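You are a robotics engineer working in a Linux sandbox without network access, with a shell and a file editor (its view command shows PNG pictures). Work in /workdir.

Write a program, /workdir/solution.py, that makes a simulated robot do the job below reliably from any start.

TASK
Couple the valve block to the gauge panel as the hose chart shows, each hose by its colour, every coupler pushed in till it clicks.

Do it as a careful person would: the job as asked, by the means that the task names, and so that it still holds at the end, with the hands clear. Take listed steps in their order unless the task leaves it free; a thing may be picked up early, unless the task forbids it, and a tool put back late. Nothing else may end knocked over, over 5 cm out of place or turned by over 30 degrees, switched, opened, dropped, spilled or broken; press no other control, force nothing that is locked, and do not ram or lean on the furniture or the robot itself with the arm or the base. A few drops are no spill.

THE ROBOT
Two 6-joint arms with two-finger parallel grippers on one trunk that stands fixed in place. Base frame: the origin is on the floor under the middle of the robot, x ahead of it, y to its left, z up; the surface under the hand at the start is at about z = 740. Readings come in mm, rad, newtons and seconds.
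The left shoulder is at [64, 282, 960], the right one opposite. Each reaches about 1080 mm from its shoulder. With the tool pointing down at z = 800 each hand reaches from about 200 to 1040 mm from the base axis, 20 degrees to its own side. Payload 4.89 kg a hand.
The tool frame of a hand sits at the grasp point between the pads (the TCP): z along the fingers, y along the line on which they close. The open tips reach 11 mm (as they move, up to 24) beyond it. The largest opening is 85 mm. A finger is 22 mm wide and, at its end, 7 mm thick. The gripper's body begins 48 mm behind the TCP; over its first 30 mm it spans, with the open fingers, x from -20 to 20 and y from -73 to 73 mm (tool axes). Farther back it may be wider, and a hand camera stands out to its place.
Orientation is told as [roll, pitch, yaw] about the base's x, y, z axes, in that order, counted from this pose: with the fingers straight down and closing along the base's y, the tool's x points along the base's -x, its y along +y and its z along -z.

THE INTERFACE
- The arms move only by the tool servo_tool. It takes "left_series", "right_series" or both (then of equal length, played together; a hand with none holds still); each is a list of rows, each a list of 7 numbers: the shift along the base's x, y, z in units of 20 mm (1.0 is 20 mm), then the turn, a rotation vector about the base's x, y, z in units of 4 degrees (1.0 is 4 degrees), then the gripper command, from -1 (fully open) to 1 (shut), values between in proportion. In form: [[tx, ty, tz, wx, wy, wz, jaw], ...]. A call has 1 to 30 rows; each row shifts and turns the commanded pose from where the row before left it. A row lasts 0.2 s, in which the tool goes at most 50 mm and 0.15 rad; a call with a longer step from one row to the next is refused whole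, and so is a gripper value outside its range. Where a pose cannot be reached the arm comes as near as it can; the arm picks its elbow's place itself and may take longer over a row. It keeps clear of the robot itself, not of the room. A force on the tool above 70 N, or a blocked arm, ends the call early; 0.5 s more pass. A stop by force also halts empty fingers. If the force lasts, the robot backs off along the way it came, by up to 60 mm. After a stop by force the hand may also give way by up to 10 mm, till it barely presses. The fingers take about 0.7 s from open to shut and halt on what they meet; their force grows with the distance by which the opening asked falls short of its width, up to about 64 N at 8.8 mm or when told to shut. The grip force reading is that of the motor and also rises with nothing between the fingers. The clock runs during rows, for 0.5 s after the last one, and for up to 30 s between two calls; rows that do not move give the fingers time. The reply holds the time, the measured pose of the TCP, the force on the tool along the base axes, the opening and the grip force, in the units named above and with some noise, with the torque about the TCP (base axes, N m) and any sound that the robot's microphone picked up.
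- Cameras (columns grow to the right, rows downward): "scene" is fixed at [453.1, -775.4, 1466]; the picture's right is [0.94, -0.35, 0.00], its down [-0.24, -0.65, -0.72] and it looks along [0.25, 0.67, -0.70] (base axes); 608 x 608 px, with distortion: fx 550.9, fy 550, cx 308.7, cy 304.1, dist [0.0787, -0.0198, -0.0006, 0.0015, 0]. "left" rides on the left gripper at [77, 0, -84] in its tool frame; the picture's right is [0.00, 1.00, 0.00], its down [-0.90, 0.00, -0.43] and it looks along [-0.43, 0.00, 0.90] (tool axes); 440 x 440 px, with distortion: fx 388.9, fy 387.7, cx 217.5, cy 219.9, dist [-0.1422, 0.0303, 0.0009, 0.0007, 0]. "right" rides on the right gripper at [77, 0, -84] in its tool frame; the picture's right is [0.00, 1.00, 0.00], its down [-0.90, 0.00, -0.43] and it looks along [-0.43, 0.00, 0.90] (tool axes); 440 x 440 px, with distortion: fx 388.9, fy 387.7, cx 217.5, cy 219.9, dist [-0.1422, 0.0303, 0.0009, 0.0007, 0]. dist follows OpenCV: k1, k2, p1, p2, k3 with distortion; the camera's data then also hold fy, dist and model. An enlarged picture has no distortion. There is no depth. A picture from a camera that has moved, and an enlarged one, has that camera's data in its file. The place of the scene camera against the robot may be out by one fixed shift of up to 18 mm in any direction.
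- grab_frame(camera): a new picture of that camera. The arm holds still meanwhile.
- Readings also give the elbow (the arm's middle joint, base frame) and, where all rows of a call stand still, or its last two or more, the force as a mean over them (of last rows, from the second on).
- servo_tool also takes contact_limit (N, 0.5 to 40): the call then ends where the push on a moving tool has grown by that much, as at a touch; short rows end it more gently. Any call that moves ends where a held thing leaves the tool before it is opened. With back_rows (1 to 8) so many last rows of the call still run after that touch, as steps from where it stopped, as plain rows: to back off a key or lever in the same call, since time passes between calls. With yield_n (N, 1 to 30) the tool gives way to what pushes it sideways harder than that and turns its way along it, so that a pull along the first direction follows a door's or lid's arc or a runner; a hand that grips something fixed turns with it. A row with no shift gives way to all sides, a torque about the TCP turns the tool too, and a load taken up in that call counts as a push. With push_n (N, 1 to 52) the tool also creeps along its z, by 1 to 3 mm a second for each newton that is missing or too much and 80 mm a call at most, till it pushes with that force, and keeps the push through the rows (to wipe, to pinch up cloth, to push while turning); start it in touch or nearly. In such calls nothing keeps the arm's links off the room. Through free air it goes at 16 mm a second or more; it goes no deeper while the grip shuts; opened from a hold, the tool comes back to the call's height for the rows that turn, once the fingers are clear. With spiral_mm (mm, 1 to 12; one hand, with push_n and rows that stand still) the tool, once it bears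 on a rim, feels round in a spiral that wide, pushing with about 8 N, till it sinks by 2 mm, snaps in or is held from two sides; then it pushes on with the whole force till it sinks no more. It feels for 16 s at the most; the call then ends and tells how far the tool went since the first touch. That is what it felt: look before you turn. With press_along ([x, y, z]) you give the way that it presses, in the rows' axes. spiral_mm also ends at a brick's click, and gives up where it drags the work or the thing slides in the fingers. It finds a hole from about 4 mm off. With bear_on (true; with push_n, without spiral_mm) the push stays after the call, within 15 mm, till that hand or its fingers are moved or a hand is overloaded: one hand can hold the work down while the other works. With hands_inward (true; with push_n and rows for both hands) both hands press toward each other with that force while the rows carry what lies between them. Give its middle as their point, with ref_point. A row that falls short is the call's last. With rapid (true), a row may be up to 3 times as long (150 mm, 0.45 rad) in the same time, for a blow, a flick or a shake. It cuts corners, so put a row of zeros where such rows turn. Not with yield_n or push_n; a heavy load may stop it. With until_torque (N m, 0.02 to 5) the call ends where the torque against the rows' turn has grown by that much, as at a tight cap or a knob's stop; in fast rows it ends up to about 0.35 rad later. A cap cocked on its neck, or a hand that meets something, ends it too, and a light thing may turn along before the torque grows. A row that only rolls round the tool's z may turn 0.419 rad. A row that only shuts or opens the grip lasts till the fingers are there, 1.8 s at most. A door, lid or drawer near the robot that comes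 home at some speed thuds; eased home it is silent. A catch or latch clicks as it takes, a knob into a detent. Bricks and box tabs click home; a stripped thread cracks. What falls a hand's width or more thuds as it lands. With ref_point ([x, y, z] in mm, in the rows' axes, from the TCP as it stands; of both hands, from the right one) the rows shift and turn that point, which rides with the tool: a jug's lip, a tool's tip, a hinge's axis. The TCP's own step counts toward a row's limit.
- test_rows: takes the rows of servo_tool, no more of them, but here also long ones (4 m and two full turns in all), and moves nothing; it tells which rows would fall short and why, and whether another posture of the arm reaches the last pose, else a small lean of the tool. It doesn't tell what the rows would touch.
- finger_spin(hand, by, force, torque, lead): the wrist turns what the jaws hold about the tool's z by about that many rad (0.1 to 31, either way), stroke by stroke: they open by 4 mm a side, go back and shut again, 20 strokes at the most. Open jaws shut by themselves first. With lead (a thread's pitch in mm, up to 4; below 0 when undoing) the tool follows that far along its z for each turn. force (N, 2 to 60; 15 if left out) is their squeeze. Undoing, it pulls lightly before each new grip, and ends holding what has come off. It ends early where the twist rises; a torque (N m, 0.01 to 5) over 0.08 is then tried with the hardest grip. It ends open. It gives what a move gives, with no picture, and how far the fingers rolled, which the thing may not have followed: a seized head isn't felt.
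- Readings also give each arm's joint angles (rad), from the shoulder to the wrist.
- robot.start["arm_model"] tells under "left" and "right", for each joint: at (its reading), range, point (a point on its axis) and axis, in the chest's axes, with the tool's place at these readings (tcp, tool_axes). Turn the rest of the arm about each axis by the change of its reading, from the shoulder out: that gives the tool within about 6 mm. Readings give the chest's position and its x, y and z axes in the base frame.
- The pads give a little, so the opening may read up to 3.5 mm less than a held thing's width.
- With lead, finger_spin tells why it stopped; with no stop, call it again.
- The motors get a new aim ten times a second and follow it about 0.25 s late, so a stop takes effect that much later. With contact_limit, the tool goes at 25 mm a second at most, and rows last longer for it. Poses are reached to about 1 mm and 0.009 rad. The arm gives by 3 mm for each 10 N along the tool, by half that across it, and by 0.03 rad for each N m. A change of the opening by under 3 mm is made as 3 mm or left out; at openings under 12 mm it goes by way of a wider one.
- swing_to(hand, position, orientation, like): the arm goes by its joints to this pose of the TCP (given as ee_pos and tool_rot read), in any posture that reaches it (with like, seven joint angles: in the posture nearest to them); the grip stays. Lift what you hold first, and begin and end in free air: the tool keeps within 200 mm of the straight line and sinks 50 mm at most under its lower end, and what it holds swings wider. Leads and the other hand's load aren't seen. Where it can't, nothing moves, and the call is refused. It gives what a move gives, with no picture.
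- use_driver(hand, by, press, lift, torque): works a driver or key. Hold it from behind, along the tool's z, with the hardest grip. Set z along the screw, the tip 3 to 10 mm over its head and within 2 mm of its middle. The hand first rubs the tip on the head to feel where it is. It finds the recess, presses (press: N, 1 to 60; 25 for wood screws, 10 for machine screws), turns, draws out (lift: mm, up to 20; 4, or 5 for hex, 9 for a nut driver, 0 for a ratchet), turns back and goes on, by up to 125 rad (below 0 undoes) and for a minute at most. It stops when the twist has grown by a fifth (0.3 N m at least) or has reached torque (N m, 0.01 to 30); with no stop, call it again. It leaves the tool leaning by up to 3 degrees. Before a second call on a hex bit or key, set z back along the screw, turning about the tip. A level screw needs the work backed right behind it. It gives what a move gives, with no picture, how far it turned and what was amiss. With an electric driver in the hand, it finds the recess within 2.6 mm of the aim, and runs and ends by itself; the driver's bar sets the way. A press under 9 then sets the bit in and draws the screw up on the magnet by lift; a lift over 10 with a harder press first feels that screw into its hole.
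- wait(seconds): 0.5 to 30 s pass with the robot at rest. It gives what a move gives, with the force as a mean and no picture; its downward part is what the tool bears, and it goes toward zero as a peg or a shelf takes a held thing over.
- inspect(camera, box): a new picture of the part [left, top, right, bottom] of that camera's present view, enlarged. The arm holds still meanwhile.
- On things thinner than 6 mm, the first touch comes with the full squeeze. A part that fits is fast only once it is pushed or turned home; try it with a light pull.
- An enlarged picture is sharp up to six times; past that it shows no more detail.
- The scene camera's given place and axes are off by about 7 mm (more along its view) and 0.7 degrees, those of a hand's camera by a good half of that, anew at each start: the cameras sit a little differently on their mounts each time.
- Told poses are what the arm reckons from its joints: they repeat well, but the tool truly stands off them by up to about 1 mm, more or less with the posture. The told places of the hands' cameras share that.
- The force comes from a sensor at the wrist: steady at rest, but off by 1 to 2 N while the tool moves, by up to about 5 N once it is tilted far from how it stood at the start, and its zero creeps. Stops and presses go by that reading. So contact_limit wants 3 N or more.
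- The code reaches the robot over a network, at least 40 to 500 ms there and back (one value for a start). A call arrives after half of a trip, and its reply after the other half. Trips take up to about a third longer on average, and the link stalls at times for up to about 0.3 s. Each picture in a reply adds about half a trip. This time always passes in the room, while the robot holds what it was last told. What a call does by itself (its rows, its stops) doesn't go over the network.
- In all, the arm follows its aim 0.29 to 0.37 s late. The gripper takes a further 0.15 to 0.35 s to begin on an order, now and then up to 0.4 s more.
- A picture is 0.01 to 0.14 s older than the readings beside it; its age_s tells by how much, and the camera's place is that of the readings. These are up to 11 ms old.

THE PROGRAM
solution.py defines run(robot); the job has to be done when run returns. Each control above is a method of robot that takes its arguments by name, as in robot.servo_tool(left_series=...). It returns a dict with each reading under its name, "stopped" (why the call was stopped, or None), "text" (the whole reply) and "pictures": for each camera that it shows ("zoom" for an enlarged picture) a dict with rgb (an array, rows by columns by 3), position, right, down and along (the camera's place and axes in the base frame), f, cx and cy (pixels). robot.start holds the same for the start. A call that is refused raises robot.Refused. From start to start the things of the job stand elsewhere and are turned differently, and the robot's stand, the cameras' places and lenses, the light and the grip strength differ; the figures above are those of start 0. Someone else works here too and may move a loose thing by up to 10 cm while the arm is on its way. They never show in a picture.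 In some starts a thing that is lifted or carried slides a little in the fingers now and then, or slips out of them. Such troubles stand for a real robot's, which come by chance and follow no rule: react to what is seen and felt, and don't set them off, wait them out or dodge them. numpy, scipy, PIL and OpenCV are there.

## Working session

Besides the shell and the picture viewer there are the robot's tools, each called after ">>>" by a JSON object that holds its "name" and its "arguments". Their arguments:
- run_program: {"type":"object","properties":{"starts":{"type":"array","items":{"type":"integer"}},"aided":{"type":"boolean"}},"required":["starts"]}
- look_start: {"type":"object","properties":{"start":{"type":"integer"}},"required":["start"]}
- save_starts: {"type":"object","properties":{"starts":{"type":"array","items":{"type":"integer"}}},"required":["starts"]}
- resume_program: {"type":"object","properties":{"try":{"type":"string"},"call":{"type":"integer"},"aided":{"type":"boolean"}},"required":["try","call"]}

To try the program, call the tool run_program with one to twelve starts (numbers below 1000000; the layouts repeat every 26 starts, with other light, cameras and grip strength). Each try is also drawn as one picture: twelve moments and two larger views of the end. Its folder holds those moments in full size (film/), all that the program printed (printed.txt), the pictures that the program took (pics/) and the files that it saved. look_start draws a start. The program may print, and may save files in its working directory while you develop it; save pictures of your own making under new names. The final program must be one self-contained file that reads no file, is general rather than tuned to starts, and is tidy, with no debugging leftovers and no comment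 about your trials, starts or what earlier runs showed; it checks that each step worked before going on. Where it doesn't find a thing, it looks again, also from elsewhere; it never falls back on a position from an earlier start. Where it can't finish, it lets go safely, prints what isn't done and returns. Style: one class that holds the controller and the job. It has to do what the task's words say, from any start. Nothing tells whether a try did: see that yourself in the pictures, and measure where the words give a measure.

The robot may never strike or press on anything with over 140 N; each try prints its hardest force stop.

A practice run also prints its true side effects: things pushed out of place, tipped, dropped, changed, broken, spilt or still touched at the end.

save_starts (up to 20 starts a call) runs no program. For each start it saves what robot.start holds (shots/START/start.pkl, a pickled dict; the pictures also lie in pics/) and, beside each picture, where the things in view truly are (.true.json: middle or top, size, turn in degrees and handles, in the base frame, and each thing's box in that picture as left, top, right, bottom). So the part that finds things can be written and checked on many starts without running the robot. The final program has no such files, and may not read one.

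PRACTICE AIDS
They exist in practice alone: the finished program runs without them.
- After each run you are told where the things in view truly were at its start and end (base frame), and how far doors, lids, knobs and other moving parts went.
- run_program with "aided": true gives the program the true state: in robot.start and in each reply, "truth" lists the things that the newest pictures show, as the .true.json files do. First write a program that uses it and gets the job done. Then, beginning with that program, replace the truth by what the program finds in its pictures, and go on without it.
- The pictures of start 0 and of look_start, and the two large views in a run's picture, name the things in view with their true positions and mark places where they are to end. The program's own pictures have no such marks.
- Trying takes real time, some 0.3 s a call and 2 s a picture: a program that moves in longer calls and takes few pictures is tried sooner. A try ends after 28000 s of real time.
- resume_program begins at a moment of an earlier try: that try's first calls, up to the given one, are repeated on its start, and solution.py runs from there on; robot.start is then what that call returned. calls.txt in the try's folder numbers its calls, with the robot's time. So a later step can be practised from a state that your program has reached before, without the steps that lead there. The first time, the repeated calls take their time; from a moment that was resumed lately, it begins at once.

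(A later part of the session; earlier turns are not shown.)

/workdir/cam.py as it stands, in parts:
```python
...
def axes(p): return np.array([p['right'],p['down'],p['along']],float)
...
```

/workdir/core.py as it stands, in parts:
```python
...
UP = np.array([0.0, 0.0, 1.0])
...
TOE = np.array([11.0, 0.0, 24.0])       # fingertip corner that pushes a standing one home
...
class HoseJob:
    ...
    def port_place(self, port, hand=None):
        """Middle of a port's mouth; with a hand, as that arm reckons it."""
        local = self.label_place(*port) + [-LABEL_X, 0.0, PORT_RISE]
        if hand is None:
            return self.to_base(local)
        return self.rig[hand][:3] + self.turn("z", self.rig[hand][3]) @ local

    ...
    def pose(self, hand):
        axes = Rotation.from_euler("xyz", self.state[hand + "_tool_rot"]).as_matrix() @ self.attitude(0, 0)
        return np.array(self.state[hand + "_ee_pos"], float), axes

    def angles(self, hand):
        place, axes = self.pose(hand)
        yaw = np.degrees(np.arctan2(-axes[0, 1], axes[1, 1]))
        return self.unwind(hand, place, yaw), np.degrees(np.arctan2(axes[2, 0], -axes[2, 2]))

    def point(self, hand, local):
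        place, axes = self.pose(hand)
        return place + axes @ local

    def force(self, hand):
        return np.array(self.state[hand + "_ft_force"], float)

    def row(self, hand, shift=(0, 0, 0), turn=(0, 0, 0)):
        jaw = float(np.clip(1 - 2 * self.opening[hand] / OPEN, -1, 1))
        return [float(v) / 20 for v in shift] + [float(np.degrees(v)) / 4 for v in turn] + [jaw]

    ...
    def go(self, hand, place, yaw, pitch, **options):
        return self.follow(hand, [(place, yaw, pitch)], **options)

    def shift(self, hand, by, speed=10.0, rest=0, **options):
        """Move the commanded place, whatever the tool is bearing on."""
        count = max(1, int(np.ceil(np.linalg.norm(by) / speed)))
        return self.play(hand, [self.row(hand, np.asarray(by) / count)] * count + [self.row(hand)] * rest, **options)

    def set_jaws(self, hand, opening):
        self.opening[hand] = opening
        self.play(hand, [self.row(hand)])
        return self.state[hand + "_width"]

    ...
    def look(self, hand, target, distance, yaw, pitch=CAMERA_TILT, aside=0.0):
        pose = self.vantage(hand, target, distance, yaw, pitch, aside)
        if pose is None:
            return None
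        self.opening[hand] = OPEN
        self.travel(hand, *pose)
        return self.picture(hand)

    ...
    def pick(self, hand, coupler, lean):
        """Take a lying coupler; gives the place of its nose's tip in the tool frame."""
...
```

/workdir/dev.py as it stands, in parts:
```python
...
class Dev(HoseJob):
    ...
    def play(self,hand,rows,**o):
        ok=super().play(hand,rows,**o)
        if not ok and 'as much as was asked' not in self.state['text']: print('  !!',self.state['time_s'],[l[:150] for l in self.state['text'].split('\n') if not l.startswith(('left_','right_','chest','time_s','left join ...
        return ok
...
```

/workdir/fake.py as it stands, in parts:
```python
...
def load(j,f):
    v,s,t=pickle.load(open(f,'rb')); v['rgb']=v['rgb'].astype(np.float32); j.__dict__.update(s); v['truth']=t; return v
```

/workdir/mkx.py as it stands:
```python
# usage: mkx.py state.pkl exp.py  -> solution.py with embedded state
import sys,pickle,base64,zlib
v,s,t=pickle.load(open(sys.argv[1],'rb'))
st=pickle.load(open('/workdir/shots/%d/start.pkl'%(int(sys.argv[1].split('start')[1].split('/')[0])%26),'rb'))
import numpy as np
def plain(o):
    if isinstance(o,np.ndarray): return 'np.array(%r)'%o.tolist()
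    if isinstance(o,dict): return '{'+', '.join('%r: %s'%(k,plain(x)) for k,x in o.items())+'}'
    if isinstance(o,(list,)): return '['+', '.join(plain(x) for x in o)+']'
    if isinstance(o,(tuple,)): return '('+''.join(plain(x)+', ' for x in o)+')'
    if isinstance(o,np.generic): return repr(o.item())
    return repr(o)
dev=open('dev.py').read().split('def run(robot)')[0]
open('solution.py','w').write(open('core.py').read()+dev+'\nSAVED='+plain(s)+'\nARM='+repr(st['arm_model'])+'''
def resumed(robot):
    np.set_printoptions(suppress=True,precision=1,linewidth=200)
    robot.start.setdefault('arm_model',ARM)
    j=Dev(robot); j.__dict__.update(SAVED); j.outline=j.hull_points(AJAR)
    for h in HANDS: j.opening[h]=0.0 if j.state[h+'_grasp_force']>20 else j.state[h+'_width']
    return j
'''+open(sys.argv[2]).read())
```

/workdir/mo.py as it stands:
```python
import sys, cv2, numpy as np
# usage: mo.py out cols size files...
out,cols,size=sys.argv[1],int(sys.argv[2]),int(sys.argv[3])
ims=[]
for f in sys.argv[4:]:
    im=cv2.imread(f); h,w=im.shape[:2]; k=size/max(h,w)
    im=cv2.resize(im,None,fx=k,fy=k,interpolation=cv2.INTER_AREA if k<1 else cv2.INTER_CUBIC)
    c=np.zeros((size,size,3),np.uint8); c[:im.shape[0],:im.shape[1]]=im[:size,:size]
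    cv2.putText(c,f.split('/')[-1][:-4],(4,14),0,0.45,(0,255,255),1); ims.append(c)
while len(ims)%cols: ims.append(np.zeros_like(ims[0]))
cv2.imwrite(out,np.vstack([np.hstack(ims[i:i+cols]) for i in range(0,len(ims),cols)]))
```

```bash
cd /workdir && python3 - <<'EOF'
import glob,pickle,numpy as np
np.set_printoptions(suppress=True,precision=1,linewidth=200)
for run in ['011_start0','011_start12']:
  for f in sorted(glob.glob(f'runs/{run}/v*.pkl')):
    v,s,t=pickle.load(open(f,'rb'))
    if f.endswith('0/v022.pkl'): print(t)
    if abs(v['opening']-16)<1.5:
        p,a=v['tool']
        c=[(np.linalg.norm(np.array(x['centre'])-p),x) for x in t if 'coupler' in x['name']]
        d,x=min(c,key=lambda k:k[0]) if c else (99,None)
        pitch=np.degrees(np.arctan2(a[2,0],-a[2,2]))
        print(f[-20:],v['hand'],round(pitch),x and x['name'],x and (np.array(x['centre'])-p)@a,x and x['centre'],x and x.get('size'),x and x.get('top_z'))
EOF
```

```text
/011_start0/v021.pkl left 54 yellow coupler [-6.  -0.6 21. ] [619.0, 204.0, 748.0] [16.0, 16.0, 56.0] None
[{'name': 'red test hose', 'centre': [862.0, -336.0, 743.0], 'corners': [[738.0, -311.0, 748.0], [737.0, -351.0, 748.0], [976.0, -355.0, 743.0], [972.0, -327.0, 743.0]], 'top_z': 748.0}, {'name': 'red coupler', 'centre': [711.0, -310.0, 748.0], 'size': [16.0, 16.0, 56.0], 'yaw': -92.0, 'tilt': 90, 'foot_top_z': [740.0, 756.0]}, {'name': 'red coupler', 'centre': [710.0, -350.0, 748.0], 'size': [16.0, 16.0, 56.0], 'yaw': -92.0, 'tilt': 90, 'foot_top_z': [740.0, 756.0]}, {'name': 'blue test hose', 'centre': [831.0, 293.0, 745.0], 'corners': [[725.0, 359.0, 748.0], [898.0, 208.0, 743.0], [920.0, 228.0, 742.0], [752.0, 393.0, 748.0]], 'top_z': 748.0}, {'name': 'blue coupler', 'centre': [730.0, 409.0, 748.0], 'size': [16.0, 16.0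, 56.0], 'yaw': -126.0, 'tilt': 90, 'foot_top_z': [740.0, 756.0]}, {'name': 'blue coupler', 'centre': [705.0, 377.0, 748.0], 'size': [16.0, 16.0, 56.0], 'yaw': -132.0, 'tilt': 90, 'foot_top_z': [740.0, 756.0]}, {'name': 'yellow test hose', 'centre': [766.0, 72.0, 814.0], 'corners': [[638.0, 139.0, 748.0], [698.0, -7.0, 857.0], [863.0, 83.0, 795.0], [858.0, 99.0, 813.0]], 'top_z': 891.0}, {'name': 'yellow coupler', 'centre': [698.0, -7.0, 831.0], 'size': [16.0, 16.0, 56.0], 'yaw': -90.0, 'tilt': 1, 'foot_top_z': [802.0, 859.0]}, {'name': 'yellow coupler', 'centre': [612.0, 148.0, 748.0], 'size': [16.0, 16.0, 56.0], 'yaw': -108.0, 'tilt': 89, 'foot_top_z': [737.0, 760.0]}, {'name': 'green test hose', 'centre': [743.0, -470.0, 743.0], 'corners': [[617.0, -458.0, 748.0], [619.0, -498.0, 748.0], [857.0, -478.0, 743.0], [851.0, -451.0, 743.0]], 'top_z': 748.0}, {'name': 'green coupler', 'centre': [590.0, -459.0, 748.0], 'size': [16.0, 16.0, 56.0], 'yaw': -86.0, 'tilt': 90, 'foot_top_z': [740.0, 756.0]}, {'name': 'green coupler', 'centre': [592.0, -499.0, 748.0], 'size': [16.0, 16.0, 56.0], 'yaw': -86.0, 'tilt': 90, 'foot_top_z': [740.0, 756.0]}, {'name': 'black test hose', 'centre': [861.0, 318.0, 745.0], 'corners': [[734.0, 324.0, 750.0], [741.0, 284.0, 748.0], [975.0, 321.0, 744.0], [967.0, 347.0, 743.0]], 'top_z': 750.0}, {'name': 'black coupler', 'centre': [708.0, 322.0, 749.0], 'size': [16.0, 16.0, 56.0], 'yaw': -86.0, 'tilt': 88, 'foot_top_z': [740.0, 757.0]}, {'name': 'black coupler', 'centre': [714.0, 284.0, 748.0], 'size': [16.0, 16.0, 56.0], 'yaw': -90.0, 'tilt': 90, 'foot_top_z': [740.0, 756.0]}, {'name': 'orange test hose', 'centre': [740.0, -259.0, 743.0], 'corners': [[614.0, -254.0, 748.0], [619.0, -294.0, 748.0], [854.0, -261.0, 743.0], [850.0, -232.0, 743.0]],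 'top_z': 748.0}]
/011_start0/v022.pkl left -35 yellow coupler [-6.8 -0.7 20.7] [698.0, -7.0, 831.0] [16.0, 16.0, 56.0] None
/011_start0/v041.pkl left 50 black coupler [-5.9 -0.6 20.4] [714.0, 285.0, 748.0] [16.0, 16.0, 56.0] None
/011_start0/v042.pkl left -40 black coupler [-5.4 -0.8 20.3] [696.0, -99.0, 830.0] [16.0, 16.0, 56.0] None
/011_start0/v112.pkl right 60 orange coupler [-5.1 -0.6 22. ] [587.0, -257.0, 748.0] [16.0, 16.0, 56.0] None
/011_start0/v113.pkl right -30 orange coupler [-5.5 -0.3 22.2] [838.0, -57.0, 820.0] [16.0, 16.0, 56.0] None
/011_start0/v122.pkl right 60 red coupler [-49.3 -68.  -56.9] [711.0, -310.0, 748.0] [16.0, 16.0, 56.0] None
/011_start0/v123.pkl right -30 black coupler [ 4.2 45.6 34.9] [698.0, -99.0, 812.0] [16.0, 16.0, 56.0] None
/011_start0/v132.pkl right 50 red coupler [-5.  -0.3 20.9] [711.0, -310.0, 748.0] [16.0, 16.0, 56.0] None
/011_start0/v133.pkl right -40 red coupler [-5.5  0.3 21. ] [836.0, -2.0, 821.0] [16.0, 16.0, 56.0] None
/011_start0/v142.pkl right 55 red coupler [-5.   0.3 20.5] [722.0, -314.0, 748.0] [16.0, 16.0, 56.0] None
/011_start0/v143.pkl right -35 red coupler [-4.9 -0.6 21.1] [699.0, 85.0, 828.0] [16.0, 16.0, 56.0] None
/011_start0/v152.pkl right 60 green coupler [-5.4  0.3 21.4] [590.0, -459.0, 748.0] [16.0, 16.0, 56.0] None
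/011_start0/v153.pkl right -30 green coupler [-5.6  0.2 21.7] [837.0, 51.0, 820.0] [16.0, 16.0, 56.0] None
/011_start0/v162.pkl right 50 green coupler [-5.  -0.2 18.6] [729.0, -275.0, 751.0] [16.0, 16.0, 56.0] None
/011_start0/v163.pkl right -40 green coupler [-5.8 -0.4 18.9] [700.0, -53.0, 830.0] [16.0, 16.0, 56.0] None
011_start12/v021.pkl left 20 yellow coupler [-8.5  0.4 20.1] [770.0, 141.0, 748.0] [16.0, 16.0, 56.0] None
011_start12/v029.pkl left 45 yellow coupler [-6.9 -0.2 20.6] [715.0, 160.0, 748.0] [16.0, 16.0, 56.0] None
011_start12/v030.pkl left -45 yellow coupler [-6.7  0.1 21. ] [750.0, -58.0, 830.0] [16.0, 16.0, 56.0] None
011_start12/v038.pkl left 40 yellow coupler [-7.9  0.4 21.4] [744.0, 209.0, 750.0] [16.0, 16.0, 56.0] None
011_start12/v039.pkl left -50 yellow coupler [-9.2  0.2 20.6] [748.0, -57.0, 831.0] [16.0, 16.0, 56.0] None
011_start12/v098.pkl left 45 blue coupler [-6.6  0.6 19.7] [738.0, 341.0, 748.0] [16.0, 16.0, 56.0] None
011_start12/v099.pkl left -45 blue coupler [-6.4 -0.1 20.3] [886.0, 55.0, 821.0] [16.0, 16.0, 56.0] None
011_start12/v107.pkl left 35 blue coupler [-7.8  0.1 19.6] [785.0, 313.0, 748.0] [16.0, 16.0, 56.0] None
011_start12/v108.pkl left -55 blue coupler [-7.2  0.1 19.8] [885.0, 55.0, 821.0] [16.0, 16.0, 56.0] None
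011_start12/v133.pkl right 45 red coupler [ 42.6 -96.   70.1] [674.0, -382.0, 748.0] [16.0, 16.0, 56.0] None
011_start12/v134.pkl right -45 yellow coupler [135.8   3.2 -77.5] [717.0, -103.0, 790.0] [16.0, 16.0, 56.0] None
011_start12/v143.pkl right 50 orange coupler [-5.9  0.  21. ] [739.0, -328.0, 748.0] [16.0, 16.0, 56.0] None
011_start12/v151.pkl right 40 orange coupler [-6.8  0.8 20.7] [763.0, -300.0, 748.0] [16.0, 16.0, 56.0] None
011_start12/v152.pkl right -50 orange coupler [-7.4 -0.4 21.1] [751.0, -195.0, 830.0] [16.0, 16.0, 56.0] None
011_start12/v164.pkl right 60 red coupler [-6.2  0.7 21.8] [674.0, -381.0, 748.0] [16.0, 16.0, 56.0] None
011_start12/v165.pkl right -30 red coupler [-5.4 -0.3 22.1] [887.0, -53.0, 821.0] [16.0, 16.0, 56.0] None
011_start12/v173.pkl right 50 red coupler [-6.7  0.1 21. ] [728.0, -328.0, 748.0] [16.0, 16.0, 56.0] None
011_start12/v174.pkl right -40 red coupler [-11.    0.4 -15.1] [865.0, -51.0, 855.0] [16.0, 16.0, 56.0] None
011_start12/v193.pkl right 20 green coupler [-7.6 -0.2 19.7] [769.0, -487.0, 748.0] [16.0, 16.0, 56.0] None
011_start12/v201.pkl right 45 green coupler [-7.3 -0.2 20.2] [788.0, -451.0, 748.0] [16.0, 16.0, 56.0] None
011_start12/v202.pkl right -45 green coupler [-6.2 -0.5 21.2] [887.0, 1.0, 822.0] [16.0, 16.0, 56.0] None
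011_start12/v211.pkl right 51 green coupler [-8.4  1.1 21.2] [796.0, -332.0, 750.0] [16.0, 16.0, 56.0] None
011_start12/v212.pkl right -30 green coupler [-7.3  0.1 21.3] [751.0, -102.0, 831.0] [16.0, 16.0, 56.0] None
```

```bash
cd /workdir/runs/011_start12/pics && python3 ../../../mo.py /workdir/v/a.png 3 500 520_right.png 522_right.png 531_right.png 534_right.png 540_right.png 557_scene.png
```

```text
(no output)
```

View /workdir/v/a.png

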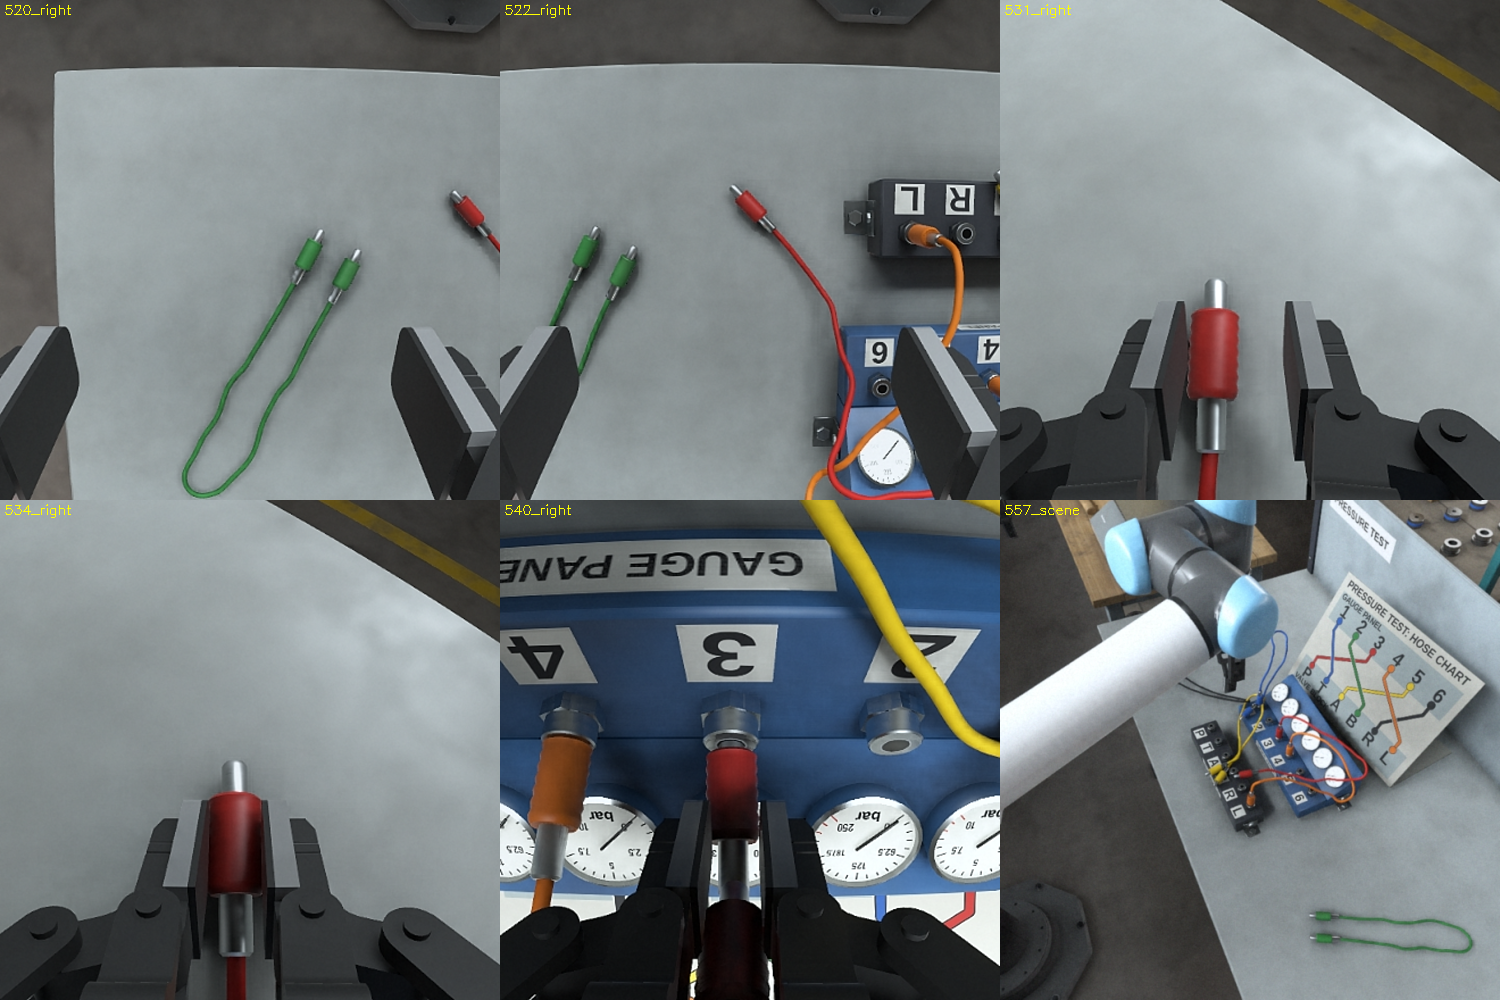

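```bash
cd /workdir
cat > x3.py <<'EOF'
def run(robot):
    j=resumed(robot); h='right'; port=(0,5)
    mouth=j.port_place(port,h); place,axes=j.pose(h); nose=(mouth+4*UP-place)@axes
    yaw,pitch=j.angles(h)
    def snap(tag):
        print(j.state['time_s'],tag,'toe',j.point(h,TOE)-mouth,'F',j.force(h),'ang',np.array(j.angles(h)),'w',j.state[h+'_width'],j.sounds)
    for d in [(0,0),(-2,0),(2,1.5),(-4,-1.5)]:
        j.sounds.clear()
        j.shift(h,-26*UP,speed=2,contact_limit=12); snap('in')
        j.shift(h,[0,2.5,0],rest=2); snap('y+'); j.shift(h,[0,-5,0],rest=2); snap('y-'); j.shift(h,[0,2.5,0]);
        j.set_jaws(h,24)
        j.go(h,mouth+[d[0],d[1],37]-axes@TOE,yaw,pitch,speed=8)
        j.set_jaws(h,0); snap('shut %s'%(d,))
        for r in (0,2,3.5,5):
            a=np.radians(180+np.arange(9)*45); pts=np.r_[[[0,0,0]],r*np.c_[np.cos(a),np.sin(a),0*a],[[0,0,0]]]
            rows=[j.row(h,s) for s in np.diff(pts,axis=0)] if r else [j.row(h)]*2
            j.play(h,rows,push_n=48.0,press_along=[0,0,-1.0]); snap('push r=%s'%r)
            if r==0: print(j.state['text'].split('\n')[-2:])
            if j.sounds: break
        j.set_jaws(h,26); snap('open')
        j.go(h,mouth+[-1.5,0,-13]-axes@nose,yaw,pitch,speed=8)
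        j.set_jaws(h,0); snap('sleeve')
        for k in range(8):
            j.shift(h,3*UP,rest=2); snap('pull')
            if j.point(h,nose)[2]>mouth[2]-6: break
        j.go(h,mouth+[-1.5,0,8]-axes@nose,yaw,pitch,speed=5)
EOF
python3 mkx.py runs/011_start12/v148.pkl x3.py
```

```text
(no output)
```

>>> {"name": "resume_program", "arguments": {"try": "runs/011_start12", "call": 415}}

```text
start 12: the program ran to its end; ended at 867 s after 81 calls; force stops 2, the hardest at 79 N; side effects: none; picture: runs/015_start12/film.png
truly, at the start (base frame, mm): red test hose middle [823.0, -417.0, 743.0]; red coupler middle [674.0, -382.0, 748.0], turned -95.0 degrees; red coupler middle [670.0, -422.0, 748.0], turned -95.0 degrees; blue test hose middle [891.0, 343.0, 743.0]; blue coupler middle [742.0, 380.0, 748.0], turned -96.0 degrees; blue coupler middle [738.0, 341.0, 748.0], turned -96.0 degrees; yellow test hose middle [918.0, 184.0, 744.0]; yellow coupler middle [766.0, 181.0, 748.0], turned -83.0 degrees; yellow coupler middle [770.0, 141.0, 748.0], turned -82.0 degrees; green test hose middle [913.0, -540.0, 743.0]; green coupler middle [788.0, -452.0, 748.0], turned -118.0 degrees; green coupler middle [769.0, -487.0, 748.0], turned -118.0 degrees; black test hose middle [888.0, 245.0, 745.0]; black coupler middle [740.0, 283.0, 748.0], turned -100.0 degrees; black coupler middle [736.0, 251.0, 748.0], turned -98.0 degrees; orange test hose middle [896.0, -310.0, 743.0]
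truly, at the end (base frame, mm): red test hose middle [823.0, -417.0, 743.0]; red coupler middle [674.0, -382.0, 748.0], turned -95.0 degrees; red coupler middle [670.0, -422.0, 748.0], turned -95.0 degrees; blue test hose middle [958.0, 133.0, 833.0]; blue coupler middle [886.0, 55.0, 810.0], turned -100.0 degrees; blue coupler middle [849.0, 47.0, 785.0], turned -57.0 degrees; yellow test hose middle [824.0, 0.0, 784.0]; yellow coupler middle [715.0, -82.0, 792.0], turned -87.0 degrees; yellow coupler middle [717.0, -103.0, 790.0], turned -55.0 degrees; green test hose middle [913.0, -540.0, 743.0]; green coupler middle [788.0, -452.0, 748.0], turned -118.0 degrees; green coupler middle [769.0, -487.0, 748.0], turned -118.0 degrees; black test hose middle [800.0, 168.0, 758.0]; black coupler middle [733.0, 298.0, 748.0], turned -151.0 degrees; black coupler middle [702.0, 289.0, 748.0], turned -145.0 degrees; orange test hose middle [948.0, -204.0, 810.0]
.  -6.1 48.4] ang [ -0.2 -52.9] w 0.0 []
809.5 push r=5 toe [ 5.8  1.  -1.4] F [-1.6 -6.2 49.3] ang [ -0.3 -52.9] w 0.0 []
811.2 open toe [ 9.7  0.  -5.1] F [11.4 -6.1 40.6] ang [ -0.6 -52.6] w 28.1 []
818.6 sleeve toe [-0.5  5.2 -3.8] F [39.1 10.8 30.5] ang [  0.7 -50.9] w 4.9 []
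820.0 pull toe [-0.4  5.2 -3.8] F [36.9  9.8 26.2] ang [  0.7 -50.8] w 4.9 []
821.5 pull toe [-0.4  5.1 -3.9] F [37.5 10.2 20.2] ang [  0.7 -50.5] w 4.9 []
823.0 pull toe [-0.4  5.1 -3.9] F [38.  10.6 14.6] ang [  0.7 -50.2] w 4.9 []
824.5 pull toe [-0.5  5.2 -3.9] F [41.  10.   8.5] ang [  0.8 -50.1] w 4.9 []
826.0 pull toe [-0.5  5.2 -3.9] F [41.6 10.5  2.6] ang [  0.7 -49.8] w 4.9 []
827.6 pull toe [-0.5  5.2 -3.9] F [42.1 10.8 -2.7] ang [  0.7 -49.5] w 4.9 []
829.0 pull toe [-0.5  5.4 -3.8] F [42.8 11.  -8. ] ang [  0.8 -49.2] w 4.9 []
830.5 pull toe [-0.5  5.4 -3.7] F [ 43.3  11.4 -14.2] ang [  0.8 -49. ] w 4.9 []
  !! 832.2 ['stops so far: 2, the hardest at 79 N', 'stopped in row 5 (right hand): the force on the tool passed its limit at 79 N (the readings are from after the stop); the commanded pose is now the me']
833.9 in toe [-1.9  5.1 -1.2] F [ 1.8  0.4 -0.2] ang [  1.2 -49.4] w 0.0 []
835.3 y+ toe [-2.3  7.1 -1.2] F [ 1.4 -0.1 -1.2] ang [  1.1 -48.7] w 0.0 []
836.8 y- toe [-2.2  2.6 -1. ] F [ 1.1  0.1 -1.7] ang [  1.1 -48.7] w 0.0 []
843.2 shut (-4, -1.5) toe [-4.  -1.2 36.8] F [ 0.5 -0.3 -1.7] ang [ -0.1 -50. ] w 0.0 []
844.5 push r=0 toe [-4.  -1.5 24.4] F [ 0.5  0.4 -0.9] ang [ -0.2 -50. ] w 0.0 []
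['chest axes: [[1.0, 0.0, 0.0], [0.0, 1.0, 0.0], [0.0, 0.0, 1.0]]', 'stops so far: 2, the hardest at 79 N']
847.4 push r=2 toe [-2.3 -1.9 -1.6] F [ 0.2 -3.6 47.8] ang [ -0.4 -53. ] w 0.0 []
850.4 push r=3.5 toe [-2.3 -1.9 -1.6] F [ 0.1 -3.6 47.9] ang [ -0.4 -53. ] w 0.0 []
853.3 push r=5 toe [-2.3 -1.9 -1.6] F [ 0.4 -3.  48.1] ang [ -0.6 -53.1] w 0.0 []
855.4 open toe [-0.7  0.  -3. ] F [ 5.6  1.2 43.8] ang [  0.1 -52.8] w 28.1 []
  !! 857.4 ['stops so far: 2, the hardest at 79 N', 'stopped in row 1 (right hand): the held thing left the tool; the commanded pose is now the measured one']
859.1 sleeve toe [-2.5 -3.2 -1. ] F [ 0.6 -1.7  2.8] ang [ -0.9 -50.6] w 0.0 []
860.6 pull toe [-2.1 -2.7 -0.1] F [ 1.1  0.4 -0.9] ang [ -0.7 -50.5] w 0.0 []
862.1 pull toe [-2.1 -2.8  3.2] F [ 0.6  0.7 -1.4] ang [ -0.7 -50.5] w 0.0 []
863.5 pull toe [-2.1 -2.9  6.3] F [ 0.3  0.2 -1.4] ang [ -0.7 -50.5] w 0.0 []
865.0 pull toe [-2.  -2.6  9.2] F [ 0.6 -0.2 -1.9] ang [ -0.7 -50.5] w 0.0 []
```

```bash
cd /workdir; cut -c1-170 runs/015_start12/printed.txt | head -48
```

```text
718.3 in toe [-7.2 -0.7  6.6] F [ 1.9 -0.9 -0.9] ang [ -0.2 -50.4] w 15.9 []
720.0 y+ toe [-7.3 -0.7  6.7] F [ 0.8 -6.3 -0.4] ang [ -0.2 -49.9] w 15.9 []
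721.5 y- toe [-7.2 -0.9  6.8] F [ 1.3  4.1 -0.6] ang [  0.3 -49.9] w 15.9 []
727.5 shut (0, 0) toe [ 0.3  0.4 36.9] F [ 0.8  0.5 -1.4] ang [ -0.2 -49.9] w 9.2 []
728.8 push r=0 toe [ 0.8 -0.2 35. ] F [ 0.8 -1.6 18.9] ang [ -0.3 -51.1] w 9.2 []
['chest position: [-0.2, -0.0, 960.1]', 'chest axes: [[1.0, 0.0, 0.0005], [0.0, 1.0, -0.0001], [-0.0005, 0.0001, 1.0]]']
731.7 push r=2 toe [ 0.1 -0.  32.4] F [-5.5 -4.5 46.4] ang [ -0.5 -52.9] w 9.2 []
  !! 733.1 ['heard: snap', 'stops so far: 1, the hardest at 70 N', 'stopped in row 3 (right hand): the force on the tool passed its limit at 70 N (the readings are from a
733.1 push r=3.5 toe [-3.7 -0.2 27. ] F [-4.3 -1.2  0.7] ang [ -0.4 -52.2] w 9.2 ['snap']
735.0 open toe [-3.6 -0.2 27. ] F [ 0.6  0.3 -1.6] ang [ -0.4 -52.2] w 26.5 ['snap']
738.5 sleeve toe [-7.5 -1.  -1.2] F [ 1.1  0.8 -0.3] ang [ -0.2 -50. ] w 15.9 ['snap']
739.9 pull toe [-7.5 -1.  -1.1] F [ -0.9   0.5 -11.2] ang [  0.  -49.6] w 15.9 ['snap']
741.4 pull toe [-7.2 -0.9 -0.6] F [ -1.9   1.  -19.6] ang [ -0. -49.] w 15.9 ['snap']
742.9 pull toe [-7.2 -0.9 -0.6] F [ -2.3   0.9 -24.8] ang [  0.1 -48.7] w 15.9 ['snap']
744.4 pull toe [-6.  -1.  13.2] F [ 0.6 -0.5  1.7] ang [ -0.1 -50.1] w 15.9 ['snap', 'pop']
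748.2 in toe [-9.7 -0.8 10.7] F [ 1.8 -0.4 -0.1] ang [ -0.2 -50.1] w 15.9 []
749.7 y+ toe [-9.5  2.4 10.9] F [ 0.6  0.1 -0.4] ang [ -0.2 -50.1] w 15.9 []
751.2 y- toe [-9.8 -3.5 11. ] F [ 0.7 -0.1 -0.6] ang [ -0.1 -49.9] w 15.9 []
757.1 shut (-2, 0) toe [-2.1 -0.3 36.8] F [ 1.4  0.  -1.6] ang [  0.4 -49.6] w 0.0 []
758.4 push r=0 toe [-2.3 -0.3 25. ] F [ 0.9 -0.3 -0.7] ang [  0.4 -49.6] w 0.0 []
['chest axes: [[1.0, 0.0, 0.0], [0.0, 1.0, 0.0], [0.0, 0.0, 1.0]]', 'stops so far: 1, the hardest at 70 N']
761.3 push r=2 toe [ 0.  -0.8 -1.6] F [-0.2 -2.6 46.2] ang [ -0.1 -52.5] w 0.0 []
764.2 push r=3.5 toe [-0.  -0.8 -1.5] F [-0.2 -2.4 48.5] ang [ -0.  -52.7] w 0.0 []
767.1 push r=5 toe [ 0.  -0.8 -1.6] F [ 0.7 -2.7 48.3] ang [ -0.2 -52.8] w 0.0 []
771.2 open toe [ 3.8  4.1 -5.4] F [12.5 10.7 38. ] ang [  0.3 -52.4] w 28.9 []
  !! 775.4 ['stops so far: 1, the hardest at 70 N', 'stopped in row 1 (right hand): the held thing left the tool; the commanded pose is now the measured one']
775.4 sleeve toe [-17.1  -2.4 -11.2] F [-3.2 -0.4  1.1] ang [  0.  -48.8] w 0.0 []
776.9 pull toe [-16.1  -2.7  -8.5] F [ 1.   0.  -1.4] ang [ -0.  -48.6] w 0.0 []
778.4 pull toe [-16.2  -3.   -5.3] F [ 0.7 -0.3 -1.1] ang [ -0.  -48.6] w 0.0 []
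779.9 pull toe [-16.3  -2.9  -2.4] F [ 1.1 -0.4 -1.2] ang [ -0.  -48.6] w 0.0 []
781.4 pull toe [-16.3  -2.8   0.4] F [ 1.1 -0.2 -1.1] ang [ -0.  -48.6] w 0.0 []
783.0 pull toe [-16.3  -2.8   3.5] F [ 1.   0.4 -1.4] ang [ -0.  -48.6] w 0.0 []
784.5 pull toe [-16.3  -2.7   6.7] F [ 0.5 -0.1 -2.2] ang [ -0.  -48.6] w 0.0 []
789.7 in toe [-9.7 -0.5 -2.5] F [-2.2  0.   5.7] ang [ -0.2 -50. ] w 0.0 []
791.2 y+ toe [-10.3   1.2  -3.1] F [-5.1 -5.1  4.9] ang [ -0.2 -49.9] w 0.0 []
792.7 y- toe [-10.4  -0.8  -3.5] F [-3.8  3.9  3.4] ang [  0.1 -49.8] w 0.0 []
799.5 shut (2, 1.5) toe [ 4.   2.1 34.9] F [ 0.8  0.1 -1.6] ang [ -0.1 -50. ] w 0.0 []
800.7 push r=0 toe [ 3.9  2.2 23.6] F [ 1.  -0.6 -0.8] ang [ -0.1 -50. ] w 0.0 []
['chest axes: [[1.0, 0.0, 0.0], [0.0, 1.0, 0.0], [0.0, 0.0, 1.0]]', 'stops so far: 1, the hardest at 70 N']
803.6 push r=2 toe [ 5.7  1.1 -1.3] F [ 1.4 -4.5 46.1] ang [ -0.3 -52.8] w 0.0 []
806.5 push r=3.5 toe [ 5.8  1.1 -1.4] F [-2.  -6.1 48.4] ang [ -0.2 -52.9] w 0.0 []
809.5 push r=5 toe [ 5.8  1.  -1.4] F [-1.6 -6.2 49.3] ang [ -0.3 -52.9] w 0.0 []
811.2 open toe [ 9.7  0.  -5.1] F [11.4 -6.1 40.6] ang [ -0.6 -52.6] w 28.1 []
818.6 sleeve toe [-0.5  5.2 -3.8] F [39.1 10.8 30.5] ang [  0.7 -50.9] w 4.9 []
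820.0 pull toe [-0.4  5.2 -3.8] F [36.9  9.8 26.2] ang [  0.7 -50.8] w 4.9 []
821.5 pull toe [-0.4  5.1 -3.9] F [37.5 10.2 20.2] ang [  0.7 -50.5] w 4.9 []
823.0 pull toe [-0.4  5.1 -3.9] F [38.  10.6 14.6] ang [  0.7 -50.2] w 4.9 []
824.5 pull toe [-0.5  5.2 -3.9] F [41.  10.   8.5] ang [  0.8 -50.1] w 4.9 []
```

```bash
cd /workdir
python3 mo.py v/a.png 2 800 runs/011_start12/pics/039_right.png $(ls runs/011_start0/pics/03[89]_right.png runs/011_start0/pics/04[0-1]_right.png 2>/dev/null | head -1); python3 - <<'EOF'
import json,glob
for s in range(26):
    f=glob.glob(f'/workdir/shots/{s}/pics/*scene.true.json')[0]; t=json.load(open(f))
    t=t if isinstance(t,list) else t.get('things',t)
    if s==0: print([x['name'] for x in t])
    print(s,[(x['name'],x.get('centre'),x.get('size'),x.get('yaw')) for x in t if 'chart' in x['name'] or 'valve block' in x['name']])
EOF
```

```text
['red test hose', 'red coupler', 'red coupler', 'blue test hose', 'blue coupler', 'blue coupler', 'yellow test hose', 'yellow coupler', 'yellow coupler', 'green test hose', 'green coupler', 'green coupler', 'black test hose', 'black coupler', 'black coupler', 'orange test hose']
0 []
1 []
2 []
3 []
4 []
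5 []
6 []
7 []
8 []
9 []
10 []
11 []
12 []
13 []
14 []
15 []
16 []
17 []
18 []
19 []
20 []
21 []
22 []
23 []
24 []
25 []
```

View /workdir/v/a.png

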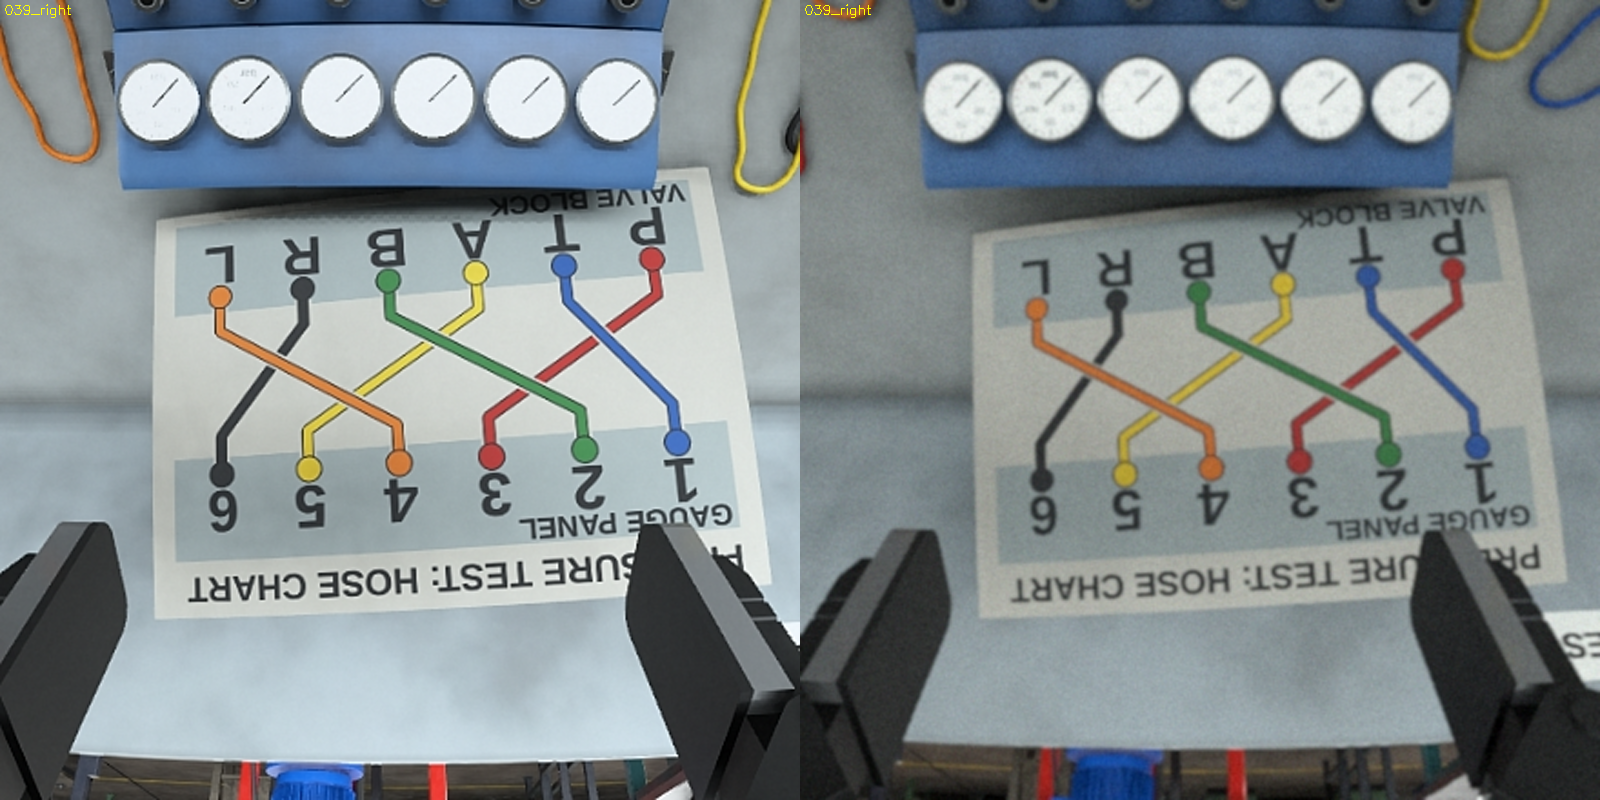

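```bash
cd /workdir && python3 - <<'EOF'
import cv2,numpy as np
ims=[]
for s in (1,4,15,18,21,9):
    im=cv2.imread(f'shots/{s}/pics/000_scene.png')[40:520,130:608]; im=cv2.resize(im,(600,600),interpolation=cv2.INTER_CUBIC); cv2.putText(im,str(s),(5,25),0,0.9,(0,255,255),2); ims.append(im)
cv2.imwrite('v/a.png',np.vstack([np.hstack(ims[:3]),np.hstack(ims[3:])]))
EOF
```

```text
(no output)
```

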